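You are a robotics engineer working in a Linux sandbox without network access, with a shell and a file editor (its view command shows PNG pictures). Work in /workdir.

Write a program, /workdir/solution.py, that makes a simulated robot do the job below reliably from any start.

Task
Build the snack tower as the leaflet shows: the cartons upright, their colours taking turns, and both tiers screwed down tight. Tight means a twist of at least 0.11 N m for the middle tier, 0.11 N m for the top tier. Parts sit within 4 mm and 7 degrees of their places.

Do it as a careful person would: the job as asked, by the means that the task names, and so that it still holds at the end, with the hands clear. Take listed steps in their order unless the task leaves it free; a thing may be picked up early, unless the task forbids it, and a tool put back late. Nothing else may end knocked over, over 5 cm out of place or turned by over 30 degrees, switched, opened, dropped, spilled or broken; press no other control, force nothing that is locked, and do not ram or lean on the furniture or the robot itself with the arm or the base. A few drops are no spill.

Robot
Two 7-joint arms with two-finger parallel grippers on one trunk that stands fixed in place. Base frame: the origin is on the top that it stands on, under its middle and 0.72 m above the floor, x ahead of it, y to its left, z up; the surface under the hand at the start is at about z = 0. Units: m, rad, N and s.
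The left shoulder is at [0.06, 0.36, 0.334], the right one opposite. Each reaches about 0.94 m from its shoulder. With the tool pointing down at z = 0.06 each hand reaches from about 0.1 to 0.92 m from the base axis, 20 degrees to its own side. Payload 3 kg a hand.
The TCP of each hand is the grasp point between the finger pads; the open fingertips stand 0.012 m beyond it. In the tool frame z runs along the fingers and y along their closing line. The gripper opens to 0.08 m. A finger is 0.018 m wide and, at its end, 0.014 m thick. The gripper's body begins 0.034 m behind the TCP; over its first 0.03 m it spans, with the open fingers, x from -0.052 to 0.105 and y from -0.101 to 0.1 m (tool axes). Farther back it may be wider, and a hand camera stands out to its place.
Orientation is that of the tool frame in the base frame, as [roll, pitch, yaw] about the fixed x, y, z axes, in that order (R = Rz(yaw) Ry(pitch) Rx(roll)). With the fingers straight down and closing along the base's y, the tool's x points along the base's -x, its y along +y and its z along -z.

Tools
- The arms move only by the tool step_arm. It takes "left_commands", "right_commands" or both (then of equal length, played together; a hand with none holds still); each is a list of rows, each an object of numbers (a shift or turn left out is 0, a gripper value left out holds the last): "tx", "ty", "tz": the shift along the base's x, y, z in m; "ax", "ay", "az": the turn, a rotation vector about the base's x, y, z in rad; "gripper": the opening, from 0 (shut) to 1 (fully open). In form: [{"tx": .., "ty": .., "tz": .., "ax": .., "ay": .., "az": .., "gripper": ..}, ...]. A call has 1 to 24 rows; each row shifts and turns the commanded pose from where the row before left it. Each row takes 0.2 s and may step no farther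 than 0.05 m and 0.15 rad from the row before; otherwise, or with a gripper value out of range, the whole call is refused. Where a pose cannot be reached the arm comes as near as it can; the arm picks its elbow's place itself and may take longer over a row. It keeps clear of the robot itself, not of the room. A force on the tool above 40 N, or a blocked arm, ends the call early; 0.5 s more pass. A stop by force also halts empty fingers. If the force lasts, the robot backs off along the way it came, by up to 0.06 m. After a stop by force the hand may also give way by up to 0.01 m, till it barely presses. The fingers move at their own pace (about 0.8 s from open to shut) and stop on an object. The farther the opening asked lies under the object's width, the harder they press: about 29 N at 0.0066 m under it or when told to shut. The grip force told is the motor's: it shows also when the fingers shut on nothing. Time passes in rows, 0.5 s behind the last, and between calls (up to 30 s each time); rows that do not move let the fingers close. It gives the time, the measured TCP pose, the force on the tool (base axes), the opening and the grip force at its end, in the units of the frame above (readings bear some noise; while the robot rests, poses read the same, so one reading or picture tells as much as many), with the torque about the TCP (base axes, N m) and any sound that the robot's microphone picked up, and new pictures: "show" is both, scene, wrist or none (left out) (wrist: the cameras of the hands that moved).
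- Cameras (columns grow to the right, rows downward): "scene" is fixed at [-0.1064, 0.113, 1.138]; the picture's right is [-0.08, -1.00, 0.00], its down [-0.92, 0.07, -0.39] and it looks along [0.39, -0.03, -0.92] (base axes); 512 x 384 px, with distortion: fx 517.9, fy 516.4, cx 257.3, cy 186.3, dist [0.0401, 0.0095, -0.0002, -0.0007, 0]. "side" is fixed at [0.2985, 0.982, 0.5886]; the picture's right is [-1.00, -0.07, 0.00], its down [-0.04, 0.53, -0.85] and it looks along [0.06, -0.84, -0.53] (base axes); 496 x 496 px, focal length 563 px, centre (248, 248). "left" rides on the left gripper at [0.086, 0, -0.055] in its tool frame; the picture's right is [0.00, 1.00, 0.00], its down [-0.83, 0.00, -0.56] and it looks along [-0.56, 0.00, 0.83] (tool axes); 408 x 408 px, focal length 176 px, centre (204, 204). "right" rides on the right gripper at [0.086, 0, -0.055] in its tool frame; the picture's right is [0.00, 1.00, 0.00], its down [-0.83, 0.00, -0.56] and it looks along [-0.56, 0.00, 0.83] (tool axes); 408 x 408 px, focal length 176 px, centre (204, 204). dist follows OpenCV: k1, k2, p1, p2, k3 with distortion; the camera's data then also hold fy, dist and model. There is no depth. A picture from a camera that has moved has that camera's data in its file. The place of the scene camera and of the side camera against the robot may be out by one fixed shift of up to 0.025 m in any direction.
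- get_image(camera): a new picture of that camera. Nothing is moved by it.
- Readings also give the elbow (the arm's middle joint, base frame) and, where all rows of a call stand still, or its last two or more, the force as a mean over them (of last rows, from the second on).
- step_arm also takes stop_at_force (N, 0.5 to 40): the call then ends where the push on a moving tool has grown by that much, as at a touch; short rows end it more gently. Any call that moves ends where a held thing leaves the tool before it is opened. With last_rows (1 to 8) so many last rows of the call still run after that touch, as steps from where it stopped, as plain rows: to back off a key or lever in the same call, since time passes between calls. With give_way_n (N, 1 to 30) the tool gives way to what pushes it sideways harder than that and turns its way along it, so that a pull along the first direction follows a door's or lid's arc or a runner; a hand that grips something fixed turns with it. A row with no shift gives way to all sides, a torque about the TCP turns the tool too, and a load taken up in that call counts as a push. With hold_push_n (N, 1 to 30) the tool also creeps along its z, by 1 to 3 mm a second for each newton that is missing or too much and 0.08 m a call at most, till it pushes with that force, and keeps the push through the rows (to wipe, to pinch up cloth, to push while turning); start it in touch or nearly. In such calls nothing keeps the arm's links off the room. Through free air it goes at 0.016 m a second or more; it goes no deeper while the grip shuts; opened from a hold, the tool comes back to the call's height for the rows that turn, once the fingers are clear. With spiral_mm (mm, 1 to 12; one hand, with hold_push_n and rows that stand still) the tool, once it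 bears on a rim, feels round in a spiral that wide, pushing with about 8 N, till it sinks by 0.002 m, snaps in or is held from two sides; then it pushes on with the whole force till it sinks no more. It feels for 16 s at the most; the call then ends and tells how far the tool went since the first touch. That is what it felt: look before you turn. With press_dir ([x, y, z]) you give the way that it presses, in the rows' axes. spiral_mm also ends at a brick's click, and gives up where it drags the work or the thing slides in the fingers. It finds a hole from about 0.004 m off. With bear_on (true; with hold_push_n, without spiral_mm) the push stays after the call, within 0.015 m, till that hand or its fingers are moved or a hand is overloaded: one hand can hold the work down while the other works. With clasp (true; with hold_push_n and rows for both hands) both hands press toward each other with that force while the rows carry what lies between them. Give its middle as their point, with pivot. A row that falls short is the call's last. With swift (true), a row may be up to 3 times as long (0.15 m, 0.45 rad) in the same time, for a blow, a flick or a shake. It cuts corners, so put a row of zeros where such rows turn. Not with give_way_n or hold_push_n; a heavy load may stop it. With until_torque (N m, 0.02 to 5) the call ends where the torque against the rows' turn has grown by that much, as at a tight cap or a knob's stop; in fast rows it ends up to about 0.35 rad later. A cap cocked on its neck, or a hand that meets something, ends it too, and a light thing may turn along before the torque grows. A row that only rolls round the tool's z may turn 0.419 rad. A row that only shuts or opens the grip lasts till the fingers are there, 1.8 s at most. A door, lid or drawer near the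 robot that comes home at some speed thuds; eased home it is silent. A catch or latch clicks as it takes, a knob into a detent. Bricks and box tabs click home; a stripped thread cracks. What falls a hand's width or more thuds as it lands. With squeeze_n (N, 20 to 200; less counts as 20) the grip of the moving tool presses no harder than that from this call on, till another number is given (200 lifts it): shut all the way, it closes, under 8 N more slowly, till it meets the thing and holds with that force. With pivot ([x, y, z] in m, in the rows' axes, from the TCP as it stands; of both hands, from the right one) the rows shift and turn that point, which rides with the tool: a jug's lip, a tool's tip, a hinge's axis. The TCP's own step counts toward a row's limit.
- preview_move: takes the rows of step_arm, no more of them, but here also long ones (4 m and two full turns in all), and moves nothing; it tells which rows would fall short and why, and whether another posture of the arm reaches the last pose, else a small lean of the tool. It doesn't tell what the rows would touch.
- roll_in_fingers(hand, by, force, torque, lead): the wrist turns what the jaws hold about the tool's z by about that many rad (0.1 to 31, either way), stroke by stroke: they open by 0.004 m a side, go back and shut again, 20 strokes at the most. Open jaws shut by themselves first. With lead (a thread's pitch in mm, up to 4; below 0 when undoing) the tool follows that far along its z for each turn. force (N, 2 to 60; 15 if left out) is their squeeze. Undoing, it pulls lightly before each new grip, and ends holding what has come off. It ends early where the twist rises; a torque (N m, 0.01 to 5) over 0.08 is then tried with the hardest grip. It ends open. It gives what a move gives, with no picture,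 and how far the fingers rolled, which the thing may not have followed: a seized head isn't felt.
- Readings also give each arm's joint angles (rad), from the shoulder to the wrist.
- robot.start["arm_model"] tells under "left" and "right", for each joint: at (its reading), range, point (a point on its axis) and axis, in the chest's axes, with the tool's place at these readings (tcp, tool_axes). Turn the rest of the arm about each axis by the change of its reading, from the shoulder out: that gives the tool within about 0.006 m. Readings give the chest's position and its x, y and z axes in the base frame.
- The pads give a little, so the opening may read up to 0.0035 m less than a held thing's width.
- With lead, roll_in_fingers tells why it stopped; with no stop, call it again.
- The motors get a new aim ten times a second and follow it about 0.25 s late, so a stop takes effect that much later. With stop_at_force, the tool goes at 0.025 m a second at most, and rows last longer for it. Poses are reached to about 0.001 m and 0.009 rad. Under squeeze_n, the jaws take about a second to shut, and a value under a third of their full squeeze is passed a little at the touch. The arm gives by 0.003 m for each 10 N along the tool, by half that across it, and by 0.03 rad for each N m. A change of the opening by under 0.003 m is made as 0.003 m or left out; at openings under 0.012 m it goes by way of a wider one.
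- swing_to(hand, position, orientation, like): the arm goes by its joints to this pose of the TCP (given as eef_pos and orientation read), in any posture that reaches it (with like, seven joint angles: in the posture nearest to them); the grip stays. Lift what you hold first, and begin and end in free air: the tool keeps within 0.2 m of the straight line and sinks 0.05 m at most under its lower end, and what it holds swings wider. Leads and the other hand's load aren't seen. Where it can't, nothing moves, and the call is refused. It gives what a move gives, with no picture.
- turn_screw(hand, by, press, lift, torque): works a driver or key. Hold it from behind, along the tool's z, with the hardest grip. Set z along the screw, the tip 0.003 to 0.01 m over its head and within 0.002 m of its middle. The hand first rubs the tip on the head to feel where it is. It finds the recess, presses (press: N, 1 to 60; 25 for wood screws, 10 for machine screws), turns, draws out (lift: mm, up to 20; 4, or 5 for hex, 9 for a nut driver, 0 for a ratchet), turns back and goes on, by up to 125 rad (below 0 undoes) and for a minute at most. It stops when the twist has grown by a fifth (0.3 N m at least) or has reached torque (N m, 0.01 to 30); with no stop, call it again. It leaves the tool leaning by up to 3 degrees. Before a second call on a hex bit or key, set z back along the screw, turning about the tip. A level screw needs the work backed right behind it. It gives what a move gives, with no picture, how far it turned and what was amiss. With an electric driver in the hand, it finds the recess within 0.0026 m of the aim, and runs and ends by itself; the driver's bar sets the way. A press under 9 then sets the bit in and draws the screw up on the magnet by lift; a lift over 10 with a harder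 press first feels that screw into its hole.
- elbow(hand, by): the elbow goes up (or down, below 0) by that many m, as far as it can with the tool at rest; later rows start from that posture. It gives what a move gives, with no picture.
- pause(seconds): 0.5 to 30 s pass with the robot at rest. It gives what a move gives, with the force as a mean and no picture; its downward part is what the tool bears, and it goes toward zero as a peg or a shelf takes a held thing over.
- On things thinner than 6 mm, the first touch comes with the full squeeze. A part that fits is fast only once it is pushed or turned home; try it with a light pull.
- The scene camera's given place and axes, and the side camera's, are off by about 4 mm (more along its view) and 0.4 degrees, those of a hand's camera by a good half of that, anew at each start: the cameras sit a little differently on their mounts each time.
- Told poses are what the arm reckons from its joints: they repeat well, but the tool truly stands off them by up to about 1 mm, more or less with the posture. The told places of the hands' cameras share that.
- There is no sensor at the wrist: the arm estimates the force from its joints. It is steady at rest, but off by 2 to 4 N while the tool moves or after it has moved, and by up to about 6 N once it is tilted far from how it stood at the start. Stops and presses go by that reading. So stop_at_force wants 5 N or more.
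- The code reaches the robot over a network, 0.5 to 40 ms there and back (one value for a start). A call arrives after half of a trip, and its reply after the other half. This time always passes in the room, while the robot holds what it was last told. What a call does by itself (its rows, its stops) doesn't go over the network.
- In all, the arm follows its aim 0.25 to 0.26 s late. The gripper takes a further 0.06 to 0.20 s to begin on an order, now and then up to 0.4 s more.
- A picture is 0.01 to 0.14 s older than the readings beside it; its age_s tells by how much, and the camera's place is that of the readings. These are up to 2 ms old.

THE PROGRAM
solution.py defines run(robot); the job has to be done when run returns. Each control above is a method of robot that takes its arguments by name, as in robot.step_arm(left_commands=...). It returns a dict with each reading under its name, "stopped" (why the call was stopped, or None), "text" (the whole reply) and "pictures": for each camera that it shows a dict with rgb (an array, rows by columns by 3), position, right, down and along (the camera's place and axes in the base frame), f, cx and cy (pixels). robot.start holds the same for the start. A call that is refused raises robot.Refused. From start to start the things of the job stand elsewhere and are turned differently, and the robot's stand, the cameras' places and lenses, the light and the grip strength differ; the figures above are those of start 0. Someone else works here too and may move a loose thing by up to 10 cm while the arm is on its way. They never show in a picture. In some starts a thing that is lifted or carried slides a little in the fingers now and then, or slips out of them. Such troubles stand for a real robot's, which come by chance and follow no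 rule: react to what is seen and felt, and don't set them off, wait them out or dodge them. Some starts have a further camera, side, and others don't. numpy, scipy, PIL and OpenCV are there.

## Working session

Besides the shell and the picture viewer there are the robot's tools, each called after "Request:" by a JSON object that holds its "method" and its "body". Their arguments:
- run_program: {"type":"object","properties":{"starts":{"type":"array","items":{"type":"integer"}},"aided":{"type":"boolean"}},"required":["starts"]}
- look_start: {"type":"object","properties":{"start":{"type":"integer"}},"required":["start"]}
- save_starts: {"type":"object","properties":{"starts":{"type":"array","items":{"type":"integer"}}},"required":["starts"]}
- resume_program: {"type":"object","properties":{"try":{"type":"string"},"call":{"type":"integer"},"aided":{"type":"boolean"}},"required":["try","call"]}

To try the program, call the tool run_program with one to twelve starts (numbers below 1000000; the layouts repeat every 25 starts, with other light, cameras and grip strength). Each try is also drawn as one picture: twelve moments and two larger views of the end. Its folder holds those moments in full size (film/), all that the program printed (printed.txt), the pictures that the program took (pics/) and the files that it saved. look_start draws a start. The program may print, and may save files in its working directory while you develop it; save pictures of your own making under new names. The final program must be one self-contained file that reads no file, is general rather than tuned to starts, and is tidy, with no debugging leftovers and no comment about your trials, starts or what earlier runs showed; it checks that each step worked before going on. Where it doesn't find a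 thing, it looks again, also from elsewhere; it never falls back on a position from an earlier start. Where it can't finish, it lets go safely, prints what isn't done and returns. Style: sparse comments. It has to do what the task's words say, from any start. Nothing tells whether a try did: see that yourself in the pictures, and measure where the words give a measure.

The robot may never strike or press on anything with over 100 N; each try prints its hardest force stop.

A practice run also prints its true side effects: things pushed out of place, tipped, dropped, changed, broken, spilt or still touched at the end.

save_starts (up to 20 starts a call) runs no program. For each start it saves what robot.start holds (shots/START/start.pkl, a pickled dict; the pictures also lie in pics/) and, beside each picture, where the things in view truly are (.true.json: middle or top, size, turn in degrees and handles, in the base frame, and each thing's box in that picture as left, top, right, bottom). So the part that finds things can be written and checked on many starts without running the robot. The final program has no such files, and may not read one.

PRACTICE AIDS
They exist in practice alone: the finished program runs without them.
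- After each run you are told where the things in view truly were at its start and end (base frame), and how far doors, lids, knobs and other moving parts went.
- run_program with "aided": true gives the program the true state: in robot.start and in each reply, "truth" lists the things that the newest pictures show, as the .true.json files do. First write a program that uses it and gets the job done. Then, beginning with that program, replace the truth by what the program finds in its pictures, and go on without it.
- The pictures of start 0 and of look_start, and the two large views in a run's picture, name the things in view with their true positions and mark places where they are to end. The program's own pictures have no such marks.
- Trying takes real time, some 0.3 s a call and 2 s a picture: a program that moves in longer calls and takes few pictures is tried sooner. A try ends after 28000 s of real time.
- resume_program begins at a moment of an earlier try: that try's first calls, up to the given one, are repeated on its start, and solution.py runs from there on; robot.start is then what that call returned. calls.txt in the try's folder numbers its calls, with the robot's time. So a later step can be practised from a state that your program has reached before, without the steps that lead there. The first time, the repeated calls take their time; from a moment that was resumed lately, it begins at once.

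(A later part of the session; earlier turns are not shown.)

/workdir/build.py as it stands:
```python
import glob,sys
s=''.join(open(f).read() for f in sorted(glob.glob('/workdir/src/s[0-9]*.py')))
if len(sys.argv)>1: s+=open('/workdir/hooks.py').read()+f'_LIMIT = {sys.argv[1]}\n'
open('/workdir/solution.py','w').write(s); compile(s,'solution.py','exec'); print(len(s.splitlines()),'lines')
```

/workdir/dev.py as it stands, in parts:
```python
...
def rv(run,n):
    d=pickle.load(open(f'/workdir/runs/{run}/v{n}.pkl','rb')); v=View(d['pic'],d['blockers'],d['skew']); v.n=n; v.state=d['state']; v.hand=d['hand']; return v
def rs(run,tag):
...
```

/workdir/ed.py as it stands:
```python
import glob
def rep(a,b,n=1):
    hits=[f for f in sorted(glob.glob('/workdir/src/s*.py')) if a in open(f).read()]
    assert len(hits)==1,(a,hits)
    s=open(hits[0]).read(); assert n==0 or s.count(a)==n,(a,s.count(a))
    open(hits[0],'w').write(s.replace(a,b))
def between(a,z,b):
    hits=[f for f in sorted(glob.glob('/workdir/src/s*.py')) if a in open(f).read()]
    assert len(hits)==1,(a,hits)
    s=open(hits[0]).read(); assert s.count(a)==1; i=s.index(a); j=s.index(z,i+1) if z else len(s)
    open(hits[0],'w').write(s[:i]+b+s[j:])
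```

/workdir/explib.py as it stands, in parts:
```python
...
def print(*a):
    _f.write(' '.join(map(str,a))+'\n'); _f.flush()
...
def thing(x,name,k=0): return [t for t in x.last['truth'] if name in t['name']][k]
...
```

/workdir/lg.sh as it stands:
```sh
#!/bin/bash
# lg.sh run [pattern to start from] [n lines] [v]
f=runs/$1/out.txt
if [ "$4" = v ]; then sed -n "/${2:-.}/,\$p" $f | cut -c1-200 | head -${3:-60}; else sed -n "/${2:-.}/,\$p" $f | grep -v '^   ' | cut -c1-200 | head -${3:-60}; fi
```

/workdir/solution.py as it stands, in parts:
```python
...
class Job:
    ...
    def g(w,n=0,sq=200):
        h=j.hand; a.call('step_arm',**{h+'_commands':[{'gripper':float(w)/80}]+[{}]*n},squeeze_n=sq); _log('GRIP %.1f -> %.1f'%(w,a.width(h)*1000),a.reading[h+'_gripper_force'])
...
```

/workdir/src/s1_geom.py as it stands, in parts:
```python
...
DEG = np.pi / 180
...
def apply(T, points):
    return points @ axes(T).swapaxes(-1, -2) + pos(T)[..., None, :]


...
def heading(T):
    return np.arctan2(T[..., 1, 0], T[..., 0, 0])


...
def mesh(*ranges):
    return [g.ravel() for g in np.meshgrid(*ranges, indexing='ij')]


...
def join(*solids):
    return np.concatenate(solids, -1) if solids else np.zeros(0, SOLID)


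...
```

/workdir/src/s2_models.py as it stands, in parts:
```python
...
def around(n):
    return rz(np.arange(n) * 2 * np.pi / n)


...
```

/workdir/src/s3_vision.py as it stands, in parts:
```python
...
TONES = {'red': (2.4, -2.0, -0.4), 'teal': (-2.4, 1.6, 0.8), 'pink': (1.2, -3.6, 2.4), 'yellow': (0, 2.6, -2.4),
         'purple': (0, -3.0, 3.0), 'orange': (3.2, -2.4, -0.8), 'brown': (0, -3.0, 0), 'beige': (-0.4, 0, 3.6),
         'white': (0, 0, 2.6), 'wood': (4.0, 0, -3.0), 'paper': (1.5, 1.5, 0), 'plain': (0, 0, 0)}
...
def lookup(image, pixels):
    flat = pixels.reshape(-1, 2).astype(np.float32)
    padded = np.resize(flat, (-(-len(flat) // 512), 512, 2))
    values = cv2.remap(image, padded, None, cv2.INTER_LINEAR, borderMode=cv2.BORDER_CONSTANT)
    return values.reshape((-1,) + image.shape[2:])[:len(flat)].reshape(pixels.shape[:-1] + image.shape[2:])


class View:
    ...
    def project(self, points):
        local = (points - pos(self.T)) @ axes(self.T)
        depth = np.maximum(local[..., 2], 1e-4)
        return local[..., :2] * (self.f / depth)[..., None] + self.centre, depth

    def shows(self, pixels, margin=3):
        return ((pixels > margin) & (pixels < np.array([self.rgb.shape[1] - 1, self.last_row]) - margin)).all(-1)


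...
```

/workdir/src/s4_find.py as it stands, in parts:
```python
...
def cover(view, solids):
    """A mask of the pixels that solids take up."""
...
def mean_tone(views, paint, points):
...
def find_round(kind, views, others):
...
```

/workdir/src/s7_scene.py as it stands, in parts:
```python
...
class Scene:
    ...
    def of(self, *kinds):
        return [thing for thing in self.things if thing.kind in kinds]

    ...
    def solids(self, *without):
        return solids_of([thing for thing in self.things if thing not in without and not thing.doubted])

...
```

```bash
cd /workdir && export OMP_NUM_THREADS=1 && cat o1.txt; cat > t1.py <<'E'
from ed import *
between("def mean_tone(","def find_round(",'''def mean_tone(views, paint, points, apart_from=join()):
    total, count = 0.0, 1e-6
    for view in views:
        pixels = view.project(points)[0]
        valid = view.shows(pixels) & (lookup(np.float32(cover(view, apart_from)), pixels) == 0)
        total = total + np.log(lookup(view.rgb, pixels) + 10) @ TONES[paint] * valid
        count = count + valid
    return total / count + np.zeros(points.shape[:-1])


def with_best_heading(thing):
    """The pose turned so that the pockets, holes or bow lie where the views show them."""
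    if thing.kind == 'hoop':
        paint, wall = 'purple', thing.solids[:-1]
        marks = np.stack(mesh(np.linspace(-0.024, 0.024, 13), [-0.086, -0.091], [0.011, 0.016]), 1)
    else:
        paint, wall, e = 'brown', join(), thing.shape.edges
        e = e[(thing.shape.solids['paint'][e['owner']] == paint) & ((e['a'] + e['b'])[:, 2] > 0.9)]
        marks = e['p'] - 0.001 * (e['a'] + e['b'])
    poses = thing.T @ around(180)
    scores = mean_tone(thing.views, paint, apply(poses, marks), wall).mean(1)
    return thing.T if thing.kind == 'hoop' and scores.max() < 0.6 else poses[scores.argmax()]


''')
E
python t1.py; cat > t2.py <<'E'
from dev import *
for run in ['m1','017_start14','017_start8','012_start1','007_start2']:
    sc=rs(run,'f12'); t=sc.of('hoop')[0]; V=t.views
    out=[]
    for vs in [V]+[[v] for v in V]+([[rv('m1',68)]] if run=='m1' else []):
        t.views=vs; T=with_best_heading(t)
        marks=np.stack(mesh(np.linspace(-0.024, 0.024, 13), [-0.086, -0.091], [0.011, 0.016]), 1)
        s=mean_tone(vs,'purple',apply(t.T@around(180),marks),t.solids[:-1]).mean(1)
        out.append('%.0f(%.1f/%.1f)'%(heading(T)/DEG,s[0],s[25:-25].max()))
    print(run,*out,[g.get('yaw') for g in V[0].state['truth'] if 'hoop' in g['name']])
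E
python t2.py; python build.py 3000
```

```text
m1 -104(2.7/0.1) -104(2.7/0.1) -102(1.1/0.1) -102(1.2/0.1) -104(2.5/0.1) [None]
017_start14 -154(1.6/0.3) -154(1.7/0.0) -154(1.4/0.2) -154(0.9/0.2) -156(1.3/0.3) [-155.0]
017_start8 176(1.6/0.3) 176(1.7/0.2) 176(1.5/0.2) 176(1.5/0.2) 176(1.6/0.3) [176.0]
012_start1 -102(1.5/0.1) -102(1.4/0.1) -96(0.8/0.2) -102(1.0/0.1) [-101.0]
007_start2 -12(0.7/0.2) -6(0.0/0.1) -12(0.7/0.2) -6(0.0/0.2) [-4.0]
2037 lines
```

Request:
{"method": "run_program", "body": {"starts": [14,1,8], "aided": true}}

```text
start 14: the program ran to its end; ended at 244 s after 191 calls; force stops 0; side effects: none; picture: runs/018_start14/film.png
truly, at the start (base frame, m): gold tower base middle [0.341, 0.005, 0.062], turned -87.0 degrees; red biscuit carton middle [0.45, 0.439, 0.052], turned 102.0 degrees; teal biscuit carton middle [0.261, 0.371, 0.052], turned 87.0 degrees; red biscuit carton middle [0.505, 0.147, 0.047], turned 164.0 degrees; teal biscuit carton middle [0.248, 0.237, 0.052], turned -174.0 degrees; red biscuit carton middle [0.445, 0.371, 0.052], turned -120.0 degrees; teal biscuit carton middle [0.367, 0.406, 0.052], turned -5.0 degrees; pink sweet carton middle [0.402, 0.284, 0.036], turned 65.0 degrees; yellow sweet carton middle [0.264, 0.313, 0.036], turned 133.0 degrees; pink sweet carton middle [0.268, 0.44, 0.036], turned 99.0 degrees; yellow sweet carton middle [0.317, 0.181, 0.036], turned 46.0 degrees; purple ribbon hoop middle [0.467, -0.425, 0.019], turned -155.0 degrees; orange lollipop middle [0.237, -0.414, 0.007], turned -62.0 degrees; orange lollipop middle [0.431, -0.293, 0.015], turned 175.0 degrees; orange lollipop middle [0.354, -0.429, 0.015], turned -37.0 degrees; middle tier middle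 [0.296, -0.23, 0.047], turned 30.0 degrees
truly, at the end (base frame, m): gold tower base middle [0.341, 0.005, 0.062], turned -87.0 degrees; red biscuit carton middle [0.313, -0.05, 0.064], turned -27.0 degrees; teal biscuit carton middle [0.369, 0.059, 0.064], turned 153.0 degrees; red biscuit carton middle [0.308, 0.057, 0.064], turned 33.0 degrees; teal biscuit carton middle [0.374, -0.046, 0.064], turned -147.0 degrees; red biscuit carton middle [0.402, 0.008, 0.064], turned 94.0 degrees; teal biscuit carton middle [0.281, 0.002, 0.064], turned -87.0 degrees; pink sweet carton middle [0.402, 0.284, 0.036], turned 65.0 degrees; yellow sweet carton middle [0.264, 0.313, 0.036], turned 133.0 degrees; pink sweet carton middle [0.268, 0.44, 0.036], turned 99.0 degrees; yellow sweet carton middle [0.317, 0.181, 0.036], turned 46.0 degrees; purple ribbon hoop middle [0.338, 0.006, 0.099], turned -28.0 degrees; orange lollipop middle [0.237, -0.414, 0.007], turned -62.0 degrees; orange lollipop middle [0.431, -0.293, 0.015], turned 175.0 degrees; orange lollipop middle [0.354, -0.429, 0.015], turned -37.0 degrees; middle tier middle [0.296, -0.23, 0.047], turned 30.0 degrees

start 1: the program ran to its end; ended at 598 s after 506 calls; force stops 0; side effects: tower pop is still touched; picture: runs/018_start1/film.png
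truly, at the start (base frame, m): gold tower base middle [0.332, -0.095, 0.062], turned 9.0 degrees; red biscuit carton middle [0.254, 0.3, 0.052], turned -119.0 degrees; teal biscuit carton middle [0.247, 0.153, 0.052], turned 37.0 degrees; red biscuit carton middle [0.441, 0.064, 0.052], turned 22.0 degrees; teal biscuit carton middle [0.168, 0.07, 0.024], turned -176.0 degrees; red biscuit carton middle [0.495, 0.406, 0.024], turned -106.0 degrees; teal biscuit carton middle [0.315, 0.093, 0.052], turned 84.0 degrees; pink sweet carton middle [0.465, 0.281, 0.036], turned -15.0 degrees; yellow sweet carton middle [0.291, 0.204, 0.036], turned 18.0 degrees; pink sweet carton middle [0.24, 0.361, 0.028], turned -165.0 degrees; yellow sweet carton middle [0.408, 0.235, 0.036], turned 75.0 degrees; purple ribbon hoop middle [0.529, -0.506, 0.019], turned -101.0 degrees; orange lollipop middle [0.226, -0.497, 0.012], turned 105.0 degrees; orange lollipop middle [0.315, -0.49, 0.015], turned 5.0 degrees; orange lollipop middle [0.226, -0.556, 0.007], turned 15.0 degrees; middle tier middle [0.344, -0.333, 0.047], turned -97.0 degrees
truly, at the end (base frame, m): gold tower base middle [0.331, -0.094, 0.062], turned 5.0 degrees; red biscuit carton middle [0.381, -0.059, 0.064], turned -56.0 degrees; teal biscuit carton middle [0.386, -0.119, 0.064], turned -115.0 degrees; red biscuit carton middle [0.276, -0.068, 0.064], turned -116.0 degrees; teal biscuit carton middle [0.281, -0.129, 0.064], turned -54.0 degrees; red biscuit carton middle [0.336, -0.155, 0.064], turned -175.0 degrees; teal biscuit carton middle [0.326, -0.033, 0.064], turned -175.0 degrees; pink sweet carton middle [0.325, -0.046, 0.146], turned 7.0 degrees; yellow sweet carton middle [0.378, -0.088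, 0.146], turned -83.0 degrees; pink sweet carton middle [0.337, -0.141, 0.146], turned -173.0 degrees; yellow sweet carton middle [0.283, -0.099, 0.146], turned -83.0 degrees; purple ribbon hoop middle [0.335, -0.089, 0.043], turned 127.0 degrees; orange lollipop middle [0.342, -0.087, 0.368], turned 172.0 degrees; orange lollipop middle [0.315, -0.49, 0.015], turned 5.0 degrees; orange lollipop middle [0.226, -0.556, 0.007], turned 15.0 degrees; middle tier middle [0.331, -0.094, 0.151], turned -38.0 degrees

start 8: the program ran to its end; ended at 354 s after 237 calls; force stops 0; side effects: tower hoop is still touched; picture: runs/018_start8/film.png
truly, at the start (base frame, m): gold tower base middle [0.353, -0.004, 0.062], turned 4.0 degrees; red biscuit carton middle [0.448, 0.304, 0.052], turned 22.0 degrees; teal biscuit carton middle [0.241, 0.323, 0.052], turned 75.0 degrees; red biscuit carton middle [0.417, 0.226, 0.052], turned 2.0 degrees; teal biscuit carton middle [0.334, 0.289, 0.052], turned 151.0 degrees; red biscuit carton middle [0.284, 0.235, 0.052], turned 64.0 degrees; teal biscuit carton middle [0.357, 0.333, 0.052], turned -2.0 degrees; pink sweet carton middle [0.458, 0.353, 0.036], turned 17.0 degrees; yellow sweet carton middle [0.422, 0.474, 0.009], turned 169.0 degrees; pink sweet carton middle [0.251, 0.411, 0.036], turned 85.0 degrees; yellow sweet carton middle [0.363, 0.393, 0.036], turned 149.0 degrees; purple ribbon hoop middle [0.479, -0.399, 0.019], turned 176.0 degrees; orange lollipop middle [0.276, -0.327, 0.015], turned -6.0 degrees; orange lollipop middle [0.359, -0.432, 0.015], turned 83.0 degrees; orange lollipop middle [0.327, -0.479, 0.01], turned -62.0 degrees; middle tier middle [0.34, -0.223, 0.047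], turned -88.0 degrees
truly, at the end (base frame, m): gold tower base middle [0.353, -0.004, 0.062], turned 4.0 degrees; red biscuit carton middle [0.403, 0.03, 0.064], turned 124.0 degrees; teal biscuit carton middle [0.408, -0.03, 0.064], turned 65.0 degrees; red biscuit carton middle [0.357, -0.065, 0.064], turned -176.0 degrees; teal biscuit carton middle [0.303, -0.039, 0.064], turned -56.0 degrees; red biscuit carton middle [0.297, 0.023, 0.064], turned -116.0 degrees; teal biscuit carton middle [0.349, 0.058, 0.064], turned 4.0 degrees; pink sweet carton middle [0.458, 0.353, 0.036], turned 17.0 degrees; yellow sweet carton middle [0.422, 0.474, 0.009], turned 169.0 degrees; pink sweet carton middle [0.251, 0.411, 0.036], turned 85.0 degrees; yellow sweet carton middle [0.363, 0.393, 0.036], turned 149.0 degrees; purple ribbon hoop middle [0.345, -0.427, 0.193], turned -149.0 degrees; orange lollipop middle [0.276, -0.327, 0.015], turned -6.0 degrees; orange lollipop middle [0.359, -0.432, 0.015], turned 83.0 degrees; orange lollipop middle [0.327, -0.479, 0.01], turned -62.0 degrees; middle tier middle [0.34, -0.223, 0.047], turned -88.0 degrees
```

```bash
cd /workdir; cat o1.txt; ./lg.sh 018_start14 'MOVE seat hoop' 110 v
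```

```text
14 0 left: ['lollipop'] turned [19, 19] calls 500 setbacks 66 aside 1 push 1 ['HIT base', 'HIT middle', 'HIT top'] 128s
MOVE seat hoop[ 0.471 -0.431  0.008] lean 0 -> [0.342 0.005 0.106] lean 0 right cost 0.3 w2 tilt 0/0 [0.1s] real 259
   155 196.3 swin r dq 0.01 e(-0.5 -0.6 0.1) q[ 0.2  0.2 -0.4  2.4  0.2  0.5  1.8] z140.5 w57.0 
   156 198.8 step r n1 g18.0 e(0.0 -0.1 -0.1|0.0 0.0 0.0) F[0.7, 1.3, -0.5] Tz -0.11 z140.4 w18.2 
  look v55 0.1s hoop q0.83 d(-0.1 -0.0 -0.1|0.0 0.0 -0.0) err(0.7 0.4 -0.0) tilt 0.0/0;
   158 200.1 swin r dq 0.02 e(-0.1 -0.6 0.1) q[ 0.1  0.4 -0.3  2.4  0.3  0.4  1.7] z50.7 w18.2 
  look v56 0.1s hoop q0.81 d(-0.2 -0.1 0.3|0.0 0.0 -2.0) err(0.7 0.4 0.3) tilt 0.0/0;
   160 202.9 step r n11 by(-0.2 0.5 -24.8|-0.2 -0.0 -0.2) e(-0.0 0.8 -0.4|-0.2 0.1 -0.2) F[0.0, 0.6, 2.3] Tz 0.07 z25.5 w18.2 
   161 203.8 step r n1 g3.6 e(0.0 0.0 0.0|0.0 -0.0 0.1) F[0.0, 0.5, 2.4] Tz 0.08 z25.5 w3.4 
   162 205.5 step r n6 by(0.0 0.0 1.0|5.0 7.5 0.0) e(0.0 -0.4 0.6|-0.3 -0.2 0.0) F[-1.6, 1.3, 1.0] Tz 0.05 z27.1 w3.4 
   163 206.8 step r n3 by(0.0 0.4 25.4|0.3 0.1 -0.0) e(-0.3 0.5 -0.5|0.2 0.2 0.0) F[0.3, 0.3, 2.0] Tz -0.13 z52.0 w3.2 
   164 207.9 swin r dq 0.01 e(-0.1 0.1 -0.1) q[ 0.2  0.2 -0.4  2.4  0.2  0.5  1.8] z141.4 w3.2 
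  look v57 0.2s hold q0.81 (-0.4 0.1 -0.0|0.1 0.2 0.2) err(0.8 -0.2 0.4) tilt 1.5/2;
 PUT seat hoop[ 0.471 -0.431  0.124] lean 1 -> [0.342 0.005 0.106] lean 0 right cost 0.1 w2 tilt 0 [0.0s]
   166 212.4 swin r dq 0.01 e(-0.5 0.1 -0.5) q[ 0.  -0.4 -0.   2.4 -0.   1.2 -0.8] z383.7 w3.0 
   167 216.6 swin r dq 0.09 e(-0.0 -0.2 -0.0) q[-0.  -0.1  0.8  2.4 -0.   0.8 -3.4] z239.2 w3.0 
  look v58 0.2s hold q0.77 (-0.9 0.2 -0.1|0.1 0.1 0.4) err(0.7 -0.3 0.5) tilt 3.6/4; base q0.73 d(-0.4 -0.6 -0.3|0.0 0.0 -0.1) err(1.1 -0.7 -0.4) tilt 0.0/0;
   169 218.0 swin r dq 0.00 e(-0.1 0.5 -0.2) q[-0.2  0.2  1.   2.4 -0.3  0.6 -3.3] z149.9 w3.0 
  look v59 0.2s hold q0.75 (-0.3 0.2 -0.1|0.2 0.2 0.2) err(1.4 -0.3 0.9) tilt 0.1/0; base q0.74 d(0.1 0.0 -0.0|0.0 0.0 0.1) err(1.2 -0.7 -0.4) tilt 0.0/0;
   171 219.9 step r n6 by(-18.7 8.9 20.2|-5.5 -10.7 0.1) e(0.2 -0.6 0.7|0.0 0.0 -0.2) F[0.3, 0.8, -0.9] Tz -0.26 z170.8 w3.0 
   172 221.8 step r n7 by(-0.2 0.6 -30.7|-0.0 -0.0 0.2) e(-0.0 0.1 -0.3|0.1 0.2 0.4) F[1.7, 1.6, 0.4] Tz 0.0 z139.8 w3.8 
   173 222.7 step r n3 by(10.7 -5.6 0.3|-0.1 -0.2 -0.4) e(-2.9 1.7 -0.5|0.0 -0.1 -0.1) F[1.0, 0.5, 1.3] Tz -0.13 z139.6 w3.8 STOP  row 3 (right hand): the held thing left the tool; the comma
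  look v60 0.9s hold q0.71 (-1.7 0.9 -1.9|4.1 -0.7 1.5) err(1.8 0.3 -0.1) tilt 8.1/7;
   175 224.7 step r n3 by(11.0 -5.7 10.8|5.4 10.7 0.1) e(-0.4 -0.0 0.1|-0.2 0.0 0.1) F[1.0, 1.6, 1.2] Tz -0.1 z150.5 w2.9 
SETBACK it did not go in
 PUT seat hoop[0.334 0.009 0.113] lean 8 -> [0.342 0.004 0.106] lean 0 right cost 1.1 w2 tilt 0 [0.0s]
   176 228.2 swin r dq 0.16 e(0.2 0.2 -0.2) q[ 0.1  0.   0.8  2.3 -0.1  0.9 -1.2] z238.0 w3.0 
   177 231.8 swin r dq 0.22 e(-0.2 -0.0 0.2) q[ 0.6  0.   0.4  2.3 -0.   0.8  1. ] z239.9 w3.0 
  look v61 1.1s hold q0.80 (-1.8 0.1 0.2|0.1 -0.1 1.2) err(1.0 -0.2 0.1) tilt 0.7/1; base q0.73 d(0.2 0.2 -0.2|0.0 0.0 -0.2) err(1.4 -0.5 -0.6) tilt 0.0/0;
   179 234.0 swin r dq 0.01 e(0.0 0.1 0.1) q[ 0.8  0.2  0.2  2.3 -0.1  0.6  1. ] z150.1 w3.0 
  look v62 0.3s hold q0.77 (-3.1 0.2 -0.8|-1.0 -1.1 2.1) err(1.7 0.2 -1.2) tilt 1.5/1; base q0.70 d(0.6 0.1 0.1|0.0 0.0 0.4) err(2.0 -0.4 -0.5) tilt 0.0/0;
   181 236.0 step r n6 by(1.3 -21.3 19.4|10.8 1.5 0.1) e(-0.1 -0.1 -0.1|-0.0 -0.1 0.2) F[1.7, 0.1, 1.9] Tz -0.08 z169.4 w3.0 
   182 237.7 step r n6 by(0.1 0.1 -29.9|0.1 0.1 -0.2) e(0.1 -0.0 -0.0|-0.3 -0.1 0.2) F[0.4, 3.0, 3.2] Tz 0.05 z139.5 w3.6 
   183 238.8 step r n3 by(-0.7 12.0 0.0|0.3 0.1 -0.2) e(-0.2 0.1 -0.4|0.1 0.4 -0.4) F[1.6, 2.1, 3.0] Tz 0.05 z139.1 w3.6 
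   184 240.0 step r n3 by(-0.2 7.3 -8.9|-7.1 -0.7 0.4) e(0.2 0.1 0.4|0.2 -0.1 -0.2) F[-0.4, 0.5, 0.7] Tz 0.03 z130.6 w3.0 
   185 240.9 step r n2 by(-0.3 0.7 -9.2|-2.2 -0.0 0.2) e(-0.1 -0.1 -0.0|-0.2 -0.2 0.2) F[0.3, 1.8, 1.9] Tz 0.02 z121.4 w3.4 
  look v63 0.2s hold q0.71 (-3.7 0.3 -0.0|2.7 -1.1 3.0) err(0.9 -0.2 -1.9) tilt 0.9/2;
   187 242.0 step r n1 g11.0 e(0.0 -0.1 0.0|0.0 0.0 0.0) F[0.3, 1.5, 1.5] Tz -0.05 z121.4 w10.4 
   188 243.1 step r n3 by(0.4 -0.8 25.0|0.0 0.0 0.0) e(-0.0 -0.4 -0.2|0.0 0.0 0.0) F[1.6, 1.7, 1.4] Tz -0.21 z146.2 w10.4 
   189 244.1 swin r dq 0.01 e(0.3 -0.4 0.4) q[ 0.8  0.   0.2  2.3 -0.   0.8  1. ] z239.0 w10.4 
  look v64 0.1s hoop q0.54 d(6.8 3.7 -0.1|-4.2 6.6 173.8) err(14.6 7.7 -56.8) tilt 5.2/22;
MOVE None [0.8s] real 343
END ['base', 'teal', 'teal', 'teal', 'red', 'red', 'red'] real 343 cpu 22
```

```bash
cd /workdir && ./lg.sh 018_start1 'MOVE seat hoop' 92 v | cut -c1-170
```

```text
MOVE seat hoop[ 0.535 -0.507  0.008] lean 0 -> [ 0.332 -0.095  0.107] lean 0 right cost 0.3 w2 tilt 0/0 [0.0s] real 362
   197 259.5 swin l dq 0.01 e(-0.6 -1.0 -0.3) q[-0.  -0.7  0.   1.9  0.   1.6 -1.8] z685.3 w26.6 
   198 261.8 swin r dq 0.04 e(0.2 -0.2 -0.0) q[-0.3  0.  -0.1  2.6  0.   0.5 -2.3] z140.5 w31.4 
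   199 263.1 step r n1 g18.0 e(0.0 -0.1 -0.4|0.0 0.0 0.0) F[0.3, 0.4, -0.1] Tz -0.04 z140.1 w17.8 
  look v69 0.1s hoop q0.80 d(0.5 -0.6 -0.5|0.0 0.0 0.0) err(0.0 0.1 -0.2) tilt 0.0/0;
   201 264.4 swin r dq 0.02 e(0.6 -0.1 0.1) q[-0.3  0.3 -0.1  2.6  0.1  0.2 -2.4] z50.3 w17.8 
  look v70 0.1s hoop q0.76 d(0.1 -0.3 -0.3|0.0 0.0 0.0) err(0.1 -0.2 -0.5) tilt 0.0/0;
   203 267.5 step r n12 by(-0.2 -0.2 -25.3|0.0 0.2 -0.1) e(-0.8 0.7 0.7|0.2 0.3 0.1) F[0.1, 0.3, 1.6] Tz 0.07 z25.7 w17.8 
   204 268.4 step r n1 g3.6 e(0.0 0.0 0.0|0.0 0.0 0.0) F[0.2, 0.2, 1.6] Tz 0.07 z25.7 w3.5 
   205 270.2 step r n6 by(0.0 0.0 1.0|2.7 -8.6 0.0) e(-0.2 -0.1 -1.0|0.1 -0.0 -0.2) F[1.1, -0.3, 0.3] Tz -0.01 z25.7 w3.5 
   206 271.3 step r n3 by(0.2 0.1 27.0|-0.1 0.0 0.2) e(0.5 -0.3 0.2|0.1 -0.0 -0.2) F[0.2, 1.0, -0.7] Tz 0.09 z52.9 w3.5 
   207 272.6 swin r dq 0.06 e(0.1 0.1 -0.1) q[-0.4  0.  -0.   2.6  0.   0.5 -2.3] z141.5 w3.5 
  look v71 0.9s hold q0.83 (-0.6 0.2 -0.5|0.1 0.7 -0.0) err(-1.3 -0.9 0.9) tilt 1.2/1;
 PUT seat hoop[ 0.535 -0.506  0.126] lean 1 -> [ 0.332 -0.095  0.107] lean 0 right cost 0.3 w2 tilt 1 [0.0s]
   209 276.7 swin r dq 0.04 e(-0.4 0.3 -0.2) q[ 0.1 -0.2  0.1  2.5  0.   0.8 -0.6] z249.2 w3.5 
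   210 279.8 swin r dq 0.04 e(0.1 0.0 -0.3) q[ 0.6 -0.2  0.2  2.5  0.   0.8  1.2] z239.3 w3.5 
  look v72 0.2s hold q0.78 (-0.7 0.2 -0.6|-0.1 0.7 0.0) err(0.2 0.7 0.3) tilt 0.9/1; base q0.72 d(-0.3 -0.0 -0.3|0.0 0.0 0.0) err(-0.2 0.4 0.0) tilt 0.0/0;
   212 281.1 swin r dq 0.05 e(0.2 -0.5 0.2) q[ 0.6  0.1  0.2  2.6 -0.   0.5  1.3] z150.4 w3.5 
  look v73 0.2s hold q0.80 (-0.9 0.2 -0.5|0.1 1.0 0.1) err(0.3 0.2 0.4) tilt 0.4/0; base q0.72 d(0.2 -0.2 0.1|0.0 0.0 -0.1) err(-0.1 0.3 0.1) tilt 0.0/0;
   214 283.1 step r n6 by(-7.7 -19.6 20.4|11.4 -4.6 -0.0) e(-0.6 0.0 -0.5|0.3 0.2 0.1) F[1.5, 1.3, 0.6] Tz -0.13 z170.3 w3.5 
   215 284.9 step r n6 by(0.6 -0.0 -29.5|-0.3 -0.1 -0.1) e(0.1 0.2 0.1|-0.5 -0.1 0.1) F[1.0, 2.1, 0.8] Tz 0.08 z140.9 w3.5 
   216 286.1 step r n3 by(4.1 11.0 -0.1|0.5 0.1 -0.1) e(0.6 -0.1 0.3|0.1 0.1 -0.3) F[-0.7, 1.0, -0.3] Tz -0.03 z141.1 w3.5 
   217 287.2 step r n3 by(2.0 7.1 -9.6|-6.6 2.4 0.3) e(-0.0 -0.1 0.2|0.2 -0.3 0.0) F[-0.7, 0.8, 1.7] Tz -0.04 z131.7 w3.5 
   218 288.2 step r n2 by(0.3 0.8 -8.9|-2.1 1.0 -0.0) e(-0.4 0.4 -0.2|-0.3 0.4 0.0) F[-0.1, 0.6, 1.1] Tz -0.06 z122.6 w3.5 
  look v74 0.2s hold q0.77 (-1.0 0.1 -0.2|0.1 1.0 0.0) err(0.2 -0.1 0.6) tilt 2.8/3;
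   220 289.3 step r n1 g11.0 e(0.0 0.0 0.1|0.1 -0.0 -0.1) F[0.0, 0.6, 1.1] Tz -0.06 z122.7 w10.6 
   221 290.4 step r n3 by(-0.7 -1.1 25.0|0.0 0.0 0.0) e(-0.3 0.2 0.3|-0.0 -0.0 0.1) F[-1.1, 0.7, -1.9] Tz -0.12 z148.0 w10.6 
   222 291.6 swin r dq 0.02 e(-0.4 -0.2 0.6) q[ 0.7 -0.2  0.2  2.5  0.   0.8  1.2] z239.4 w10.6 
  look v75 0.1s hoop q0.68 d(-1.6 1.9 -0.1|5.1 2.2 4.0) err(-0.3 0.5 0.3) tilt 5.6/0;
 SEATED hoop (-1.5 1.7 0.1|5.1 2.4 -0.1)
MOVE seat middle[ 0.344 -0.332  0.007] lean 0 -> [ 0.332 -0.095  0.117] lean 0 left cost 0.5 w30 tilt 0/0 [0.0s] real 411
   224 293.7 swin r dq 0.01 e(-0.5 -0.5 0.7) q[-0.  -0.6  0.   1.8  0.   1.6  0.3] z687.2 w10.6 
   225 295.8 swin l dq 0.09 e(-0.2 -0.9 -0.9) q[ 0.5  0.1  0.2  1.6 -0.1  1.3 -2.3] z514.3 w26.6 
   226 298.4 swin l dq 0.02 e(0.8 0.6 0.7) q[ 1.1  0.8  0.1  1.3 -0.1  1.1 -2.8] z191.0 w26.6 
   227 300.1 step l n1 g46.0 e(-1.4 -0.7 -1.1|0.0 0.0 0.0) F[0.6, -0.7, 1.4] Tz -0.07 z189.9 w46.6 
  look v76 0.1s middle q0.75 d(0.3 -0.1 2.2|0.0 0.0 0.1) err(-0.0 0.4 0.9) tilt 0.0/0;
   229 301.2 swin l dq 0.00 e(0.0 0.2 -0.1) q[ 1.1  0.9  0.1  1.3 -0.1  1.  -2.8] z102.5 w46.6 
  look v77 0.2s middle q0.69 d(0.2 0.2 -1.0|0.0 0.0 0.0) err(0.2 0.7 -0.2) tilt 0.0/0;
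   231 305.4 step l n17 by(0.3 -0.2 -41.0|0.1 0.2 -0.1) e(-0.2 -0.4 0.7|0.1 0.3 0.1) F[-1.3, 0.5, 1.8] Tz 0.25 z62.2 w46.6 
   232 307.1 step l n1 g0.0 e(0.0 0.1 -0.2|0.0 -0.0 -0.0) F[-1.1, 0.1, 1.9] Tz 0.24 z62.0 w29.0 
   233 308.3 step l n3 by(0.0 0.0 26.0|0.0 0.0 0.0) e(-0.1 0.5 0.3|-0.0 0.0 0.0) F[-1.3, -1.0, -2.6] Tz -0.03 z88.3 w29.0 
   234 309.4 swin l dq 0.03 e(-0.4 0.3 0.7) q[ 1.1  0.8  0.2  1.3 -0.1  1.1 -2.8] z177.0 w29.0 
  look v78 0.2s hold q0.74 (-0.1 0.2 -0.7|0.0 -0.1 0.4) err(0.3 0.8 0.7) tilt 0.3/0;
 PUT seat middle[ 0.343 -0.332  0.124] lean 0 -> [ 0.332 -0.095  0.117] lean 0 left cost 0.0 w30 tilt 0 [0.0s]
   236 311.8 swin l dq 0.03 e(0.3 0.3 0.1) q[ 0.9 -0.   0.2  2.2 -0.   0.9 -1.9] z285.9 w29.0 
  look v79 0.2s hold q0.60 (-0.1 -0.0 -0.6|-0.1 -0.0 0.4) err(-0.0 0.4 1.1) tilt 0.5/1; base q0.72 d(-0.0 -0.3 -0.3|0.0 0.0 -0.0) err(-0.1 -0.1 -0.1) tilt 0.0/0;
   238 313.0 swin l dq 0.02 e(-0.1 0.1 -0.0) q[ 0.9  0.1  0.2  2.3 -0.   0.7 -1.9] z195.9 w29.0 
  look v80 0.2s hold q0.65 (-0.1 -0.4 -0.7|-0.3 -0.0 -0.4) err(0.2 1.5 0.9) tilt 0.4/0; base q0.71 d(-0.3 0.6 0.1|0.0 0.0 -0.0) err(-0.3 0.5 -0.1) tilt 0.0/0;
   240 314.4 step l n3 by(-0.6 -0.1 -13.3|0.3 0.2 -0.0) e(0.6 0.3 -0.5|0.2 0.0 0.0) F[0.2, 0.4, 1.5] Tz 0.13 z182.1 w29.0 
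   241 316.3 step l n7 by(-0.6 -0.3 -12.0|-0.2 -0.0 -0.0) e(0.3 0.6 -0.4|-0.1 0.2 0.1) F[-1.6, 3.9, 1.2] Tz 0.2 z169.7 w29.0 
  look v81 0.1s hold q0.68 (-0.1 -0.3 -0.7|-0.3 -0.0 -0.5) err(-0.6 1.2 0.9) tilt 0.3/0;
   243 318.0 step l n4 by(0.0 0.0 0.0|0.0 0.0 -82.3) e(-0.3 -0.3 -0.3|-0.0 0.1 -0.1) F[-0.1, 3.9, 1.9] Tz 0.07 z169.4 w29.0 
   244 319.6 step l n1 g44.0 e(0.0 0.0 0.0|0.0 0.0 0.1) F[-1.2, 0.7, 2.5] Tz 0.1 z169.4 w43.8 
   245 322.8 step l n13 by(0.0 0.0 0.0|0.0 0.0 270.0) e(-0.4 -0.2 -0.8|-0.2 0.2 0.2) F[-2.4, 0.1, 1.5] Tz -0.06 z168.6 w43.8 
   246 323.6 step l n1 by(0.8 0.1 0.8|0.3 -0.1 -0.2) e(0.2 -0.6 0.3|-0.3 0.1 -0.1) F[-2.2, 0.1, 1.0] Tz -0.05 z169.7 w43.8 
   247 325.3 step l n1 g0.0 e(-0.5 1.3 -0.5|0.3 -0.0 0.1) F[-2.0, 3.1, 1.5] Tz 0.1 z169.2 w29.0 
   248 329.1 step l n12 by(0.0 0.0 0.0|0.0 0.0 -266.3) e(-0.3 0.1 -0.6|0.3 0.0 -0.5) F[-2.9, 4.2, 4.4] Tz 0.11 z168.6 w29.0 
   249 330.4 step l n1 g44.0 e(0.0 0.0 -0.1|-0.0 0.0 -0.1) F[-0.5, -1.6, 0.2] Tz 0.15 z168.5 w43.8 
   250 333.6 step l n13 by(0.0 0.0 0.0|0.0 0.0 270.0) e(0.6 -1.2 -0.8|-0.0 0.2 0.8) F[-2.5, -0.2, 1.0] Tz 0.09 z167.7 w43.8 
   251 334.3 step l n1 by(-0.0 0.4 0.9|-0.1 -0.0 -0.7) e(0.1 0.0 -0.1|0.1 -0.0 -0.2) F[-2.1, -0.7, 1.0] Tz 0.01 z168.5 w43.8 
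   252 336.0 step l n1 g0.0 e(-0.1 0.7 0.1|0.1 0.0 -0.5) F[-2.0, 1.8, 1.2] Tz 0.05 z168.6 w29.0 
   253 339.8 step l n12 by(0.0 0.0 0.0|0.0 0.0 -270.0) e(-0.7 0.2 -1.1|0.1 -0.2 -0.1) F[-3.0, 3.9, 5.8] Tz -0.11 z167.5 w29.0 
   254 341.2 step l n1 g44.0 e(0.0 0.1 -0.1|0.0 -0.0 -0.2) F[-0.3, 1.2, 2.0] Tz 0.0 z167.4 w43.8 
   255 344.3 step l n13 by(0.0 0.0 0.0|0.0 0.0 270.0) e(0.8 -1.2 -0.5|-0.1 -0.3 0.8) F[-0.9, -1.3, -0.7] Tz -0.02 z166.9 w43.8 
   256 345.0 step l n1 by(-0.1 0.2 0.6|0.1 0.4 -0.6) e(-0.3 0.2 0.3|0.2 0.1 -0.2) F[-0.2, -0.4, -0.3] Tz -0.08 z167.8 w43.8 
   257 346.6 step l n1 g0.0 e(-0.2 0.2 -0.3|0.0 0.0 0.0) F[0.0, -0.2, -1.0] Tz -0.03 z167.5 w29.0 
   258 350.4 step l n12 by(0.0 0.0 0.0|0.0 0.0 -271.0) e(0.0 0.0 -1.1|-0.1 -0.2 -0.4) F[-3.3, 2.1, 4.3] Tz 0.08 z166.4 w29.0 
   259 351.3 step l n1 g44.0 e(-0.2 0.1 -1.2|-0.1 -0.0 0.2) F[-2.7, 1.1, 1.8] Tz 0.23 z165.2 w43.8 
   260 354.4 step l n13 by(0.0 0.0 0.0|0.0 0.0 270.0) e(0.2 -0.5 0.6|-0.1 0.0 0.6) F[-1.4, -1.4, 1.1] Tz 0.03 z165.8 w43.8 
   261 355.2 step l n1 by(0.5 -0.0 0.6|0.1 -0.3 -0.8) e(0.2 0.1 -0.4|0.2 -0.3 -0.6) F[-1.5, -1.5, 0.1] Tz -0.08 z166.0 w43.8 
   262 356.9 step l n1 g0.0 e(0.0 0.5 -0.1|0.0 0.0 0.0) F[-1.4, -1.8, 0.4] Tz -0.01 z165.9 w29.0 
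   263 358.7 step l n5 by(0.0 0.0 0.0|0.0 0.0 -103.7) e(-0.5 -0.9 -0.6|0.2 0.0 -0.3) F[-1.9, -1.7, 3.3] Tz 0.16 z165.3 w29.0 
   264 363.5 step l n22 by(0.0 0.0 0.0|0.0 0.0 -137.5) e(0.5 1.4 -0.9|0.1 0.1 33.5) F[-1.1, -1.1, 1.5] Tz -0.24 z164.4 w29.6 STOP  row 18 (left hand): the torque grew by 
   265 364.5 step l n11 by(0.0 0.0 0.0|0.0 0.0 -69.2) e(0.1 0.0 -0.2|-0.0 -0.0 64.5) F[-2.3, -0.8, -0.9] Tz 0.13 z164.2 w29.0 STOP  row 3 (left hand): the torque grew by 
   266 365.5 step l n1 g39.0 e(0.0 0.0 0.0|0.0 0.0 0.0) F[-1.6, -0.9, -1.4] Tz 0.06 z164.2 w38.9 
   267 366.8 step l n4 by(0.2 0.0 45.0|0.0 0.0 0.0) e(0.2 -0.1 -0.4|-0.0 0.0 0.1) F[-2.1, -1.3, -3.0] Tz -0.15 z208.8 w38.9 
   268 368.3 swin l dq 0.19 e(-0.1 -0.1 0.1) q[ 0.6 -0.   0.4  2.2  0.   1.  -2.3] z304.4 w38.9 
 SEATED middle (0.6 -0.1 0.2|0.0 0.0 0.0)
MOVE seat pink[0.464 0.282 0.035] lean 0 -> [ 0.32  -0.047  0.145] lean 0 left cost 0.1 w38 tilt 0/0 [0.2s] real 547
   270 370.7 swin l dq 0.06 e(0.1 0.2 -0.0) q[ 0.2 -0.1  0.   2.7 -0.   0.5 -1.6] z169.3 w38.9 
   271 371.6 step l n1 g54.0 e(0.0 0.0 0.0|0.0 0.0 -0.1) F[-1.7, -0.9, 0.1] Tz 0.13 z169.3 w53.9 
  look v83 0.1s pink q0.78 d(-0.6 0.3 0.3|0.1 0.1 -0.8) err(-1.3 1.0 -0.8) tilt 0.3/0;
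   273 373.0 swin l dq 0.08 e(0.6 -0.1 0.2) q[ 0.2  0.2  0.   2.7 -0.   0.3 -1.6] z80.0 w53.9 
  look v84 0.1s pink q0.80 d(0.2 0.2 0.6|-0.0 -0.3 -0.1) err(-1.1 1.2 -0.3) tilt 0.3/0;
   275 375.8 step l n11 by(-0.3 0.4 -24.3|-0.2 0.2 -0.4) e(-0.8 -0.0 0.3|-0.3 -0.1 -0.1) F[-1.4, -0.2, 2.3] Tz 0.14 z56.0 w53.9 
   276 377.6 step l n1 g0.0 e(0.0 0.0 -0.1|0.0 0.0 0.0) F[-1.2, -0.1, 2.3] Tz 0.13 z55.9 w37.4 
   277 378.7 step l n3 by(0.0 0.0 26.0|0.0 0.0 0.0) e(0.0 -0.3 -0.4|0.0 0.0 0.0) F[-1.6, -0.6, -0.3] Tz -0.15 z81.5 w37.3 
   278 379.9 swin l dq 0.03 e(-0.5 -0.3 -0.3) q[ 0.1 -0.1  0.1  2.7  0.   0.6 -1.6] z170.4 w37.3 
  look v85 0.1s hold q0.66 (-0.6 -0.1 0.3|0.1 0.9 -0.2) err(-1.7 0.5 -0.2) tilt 1.5/1;
 PUT seat pink[0.464 0.281 0.151] lean 2 -> [ 0.32  -0.047  0.145] lean 0 left cost 0.0 w38 tilt 1 [0.0s]
   280 382.5 swin l dq 0.05 e(0.3 -0.3 -0.0) q[ 0.9 -0.1  0.1  2.4  0.   0.9 -0.4] z280.0 w37.3 
  look v86 0.1s hold q0.70 (-0.7 0.0 0.4|0.1 0.9 -0.1) err(0.0 0.4 -0.1) tilt 0.8/2; middle q0.75 d(0.0 -0.1 -0.1|0.0 0.0 0.1) err(-0.5 1.5 -0.0) tilt 0.0/0;
```

```bash
cd /workdir && ./lg.sh 018_start8 'MOVE seat hoop' 200 v | grep -v swin | cut -c1-170 | head -64
```

```text
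MOVE seat hoop[ 0.48  -0.406  0.008] lean 0 -> [ 0.354 -0.004  0.107] lean 0 right cost 0.3 w2 tilt 0/0 [0.0s] real 367
   200 279.3 step r n1 g18.0 e(0.1 0.1 -0.1|0.0 0.0 0.0) F[-2.9, 0.3, -0.7] Tz -0.2 z139.5 w18.0 
  look v71 0.1s hoop q0.79 d(-0.7 -0.1 0.3|0.0 0.0 -0.0) err(0.7 -0.2 0.6) tilt 0.0/0; DOUBT lollipop[ 0.31 -0.49  0.01]
SETBACK things are not where they were
  look v72 0.1s
MOVE seat hoop[ 0.479 -0.406  0.009] lean 0 -> [ 0.354 -0.004  0.107] lean 0 right cost 0.3 w2 tilt 0/0 [0.0s] real 379
  look v73 0.1s hoop q0.80 d(0.2 -0.1 -0.0|0.0 0.0 -0.0) err(0.9 -0.3 0.6) tilt 0.0/0;
  look v74 0.1s hoop q0.81 d(-0.1 0.2 -0.1|0.0 0.0 0.0) err(0.8 -0.2 0.5) tilt 0.0/0;
   208 290.5 step r n11 by(-0.1 0.2 -25.0|-0.2 -0.0 0.0) e(-0.2 0.0 -0.6|-0.2 0.2 -0.0) F[-2.8, 1.0, 0.7] Tz 0.04 z25.2 w18.0 
   209 291.4 step r n1 g3.6 e(0.0 0.0 0.0|0.0 0.0 0.0) F[-2.8, 1.0, 0.9] Tz 0.04 z25.2 w3.9 
   210 293.2 step r n6 by(0.0 0.0 1.0|-7.5 5.0 -0.0) e(0.2 -0.3 0.2|0.0 -0.3 -0.0) F[-2.2, -0.2, -2.0] Tz -0.1 z26.4 w2.7 
   211 294.3 step r n3 by(-0.2 0.3 25.8|0.0 0.3 0.0) e(-0.2 -0.1 0.7|-0.1 0.1 -0.0) F[-1.2, -1.3, -1.2] Tz -0.14 z52.9 w1.8 
SETBACK the hoop is not in the hand
  look v76 0.1s DOUBT hoop[ 0.48 -0.41  0.02] DOUBT lollipop[ 0.31 -0.49  0.01]
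  look v77 0.1s DOUBT hoop[ 0.48 -0.41  0.02] DOUBT lollipop[ 0.31 -0.49  0.01]
  look v78 0.1s DOUBT hoop[ 0.48 -0.41  0.02]
 FOUND [0.2s] missing {'hoop': 1, 'yellow': 1}
  look v79 0.1s DOUBT hoop[ 0.48 -0.41  0.02]
 FOUND [0.3s] missing {'hoop': 1, 'yellow': 1}
  look v80 0.1s DOUBT hoop[ 0.48 -0.41  0.02]
 FOUND [0.5s] missing {'hoop': 1, 'yellow': 1}
  look v81 0.1s DOUBT hoop[ 0.48 -0.41  0.02]
 FOUND [0.4s] missing {'hoop': 1, 'yellow': 1}
  look v82 0.1s DOUBT hoop[ 0.48 -0.41  0.02]
 FOUND [0.6s] missing {'hoop': 1, 'yellow': 1}
  look v83 0.1s DOUBT hoop[ 0.48 -0.41  0.02]
 FOUND [0.5s] missing {'hoop': 1, 'yellow': 1}
  look v84 0.1s DOUBT hoop[ 0.48 -0.41  0.02] DOUBT lollipop[ 0.39 -0.44  0.02]
 FOUND [1.2s] missing {'hoop': 1, 'yellow': 1, 'lollipop': 1}
  look v85 0.1s DOUBT holder[ 0.31 -0.4   0.01] DOUBT lollipop[ 0.28 -0.35  0.02]
  look v86 0.1s DOUBT lollipop[ 0.28 -0.35  0.02]
  look v87 0.1s
 FOUND [0.4s] lollipop[ 0.39 -0.44  0.02] q0.47 missing {'hoop': 1, 'yellow': 1}
MOVE None [0.0s] real 507
END ['base', 'teal', 'teal', 'teal', 'red', 'red', 'red'] real 507 cpu 36
```

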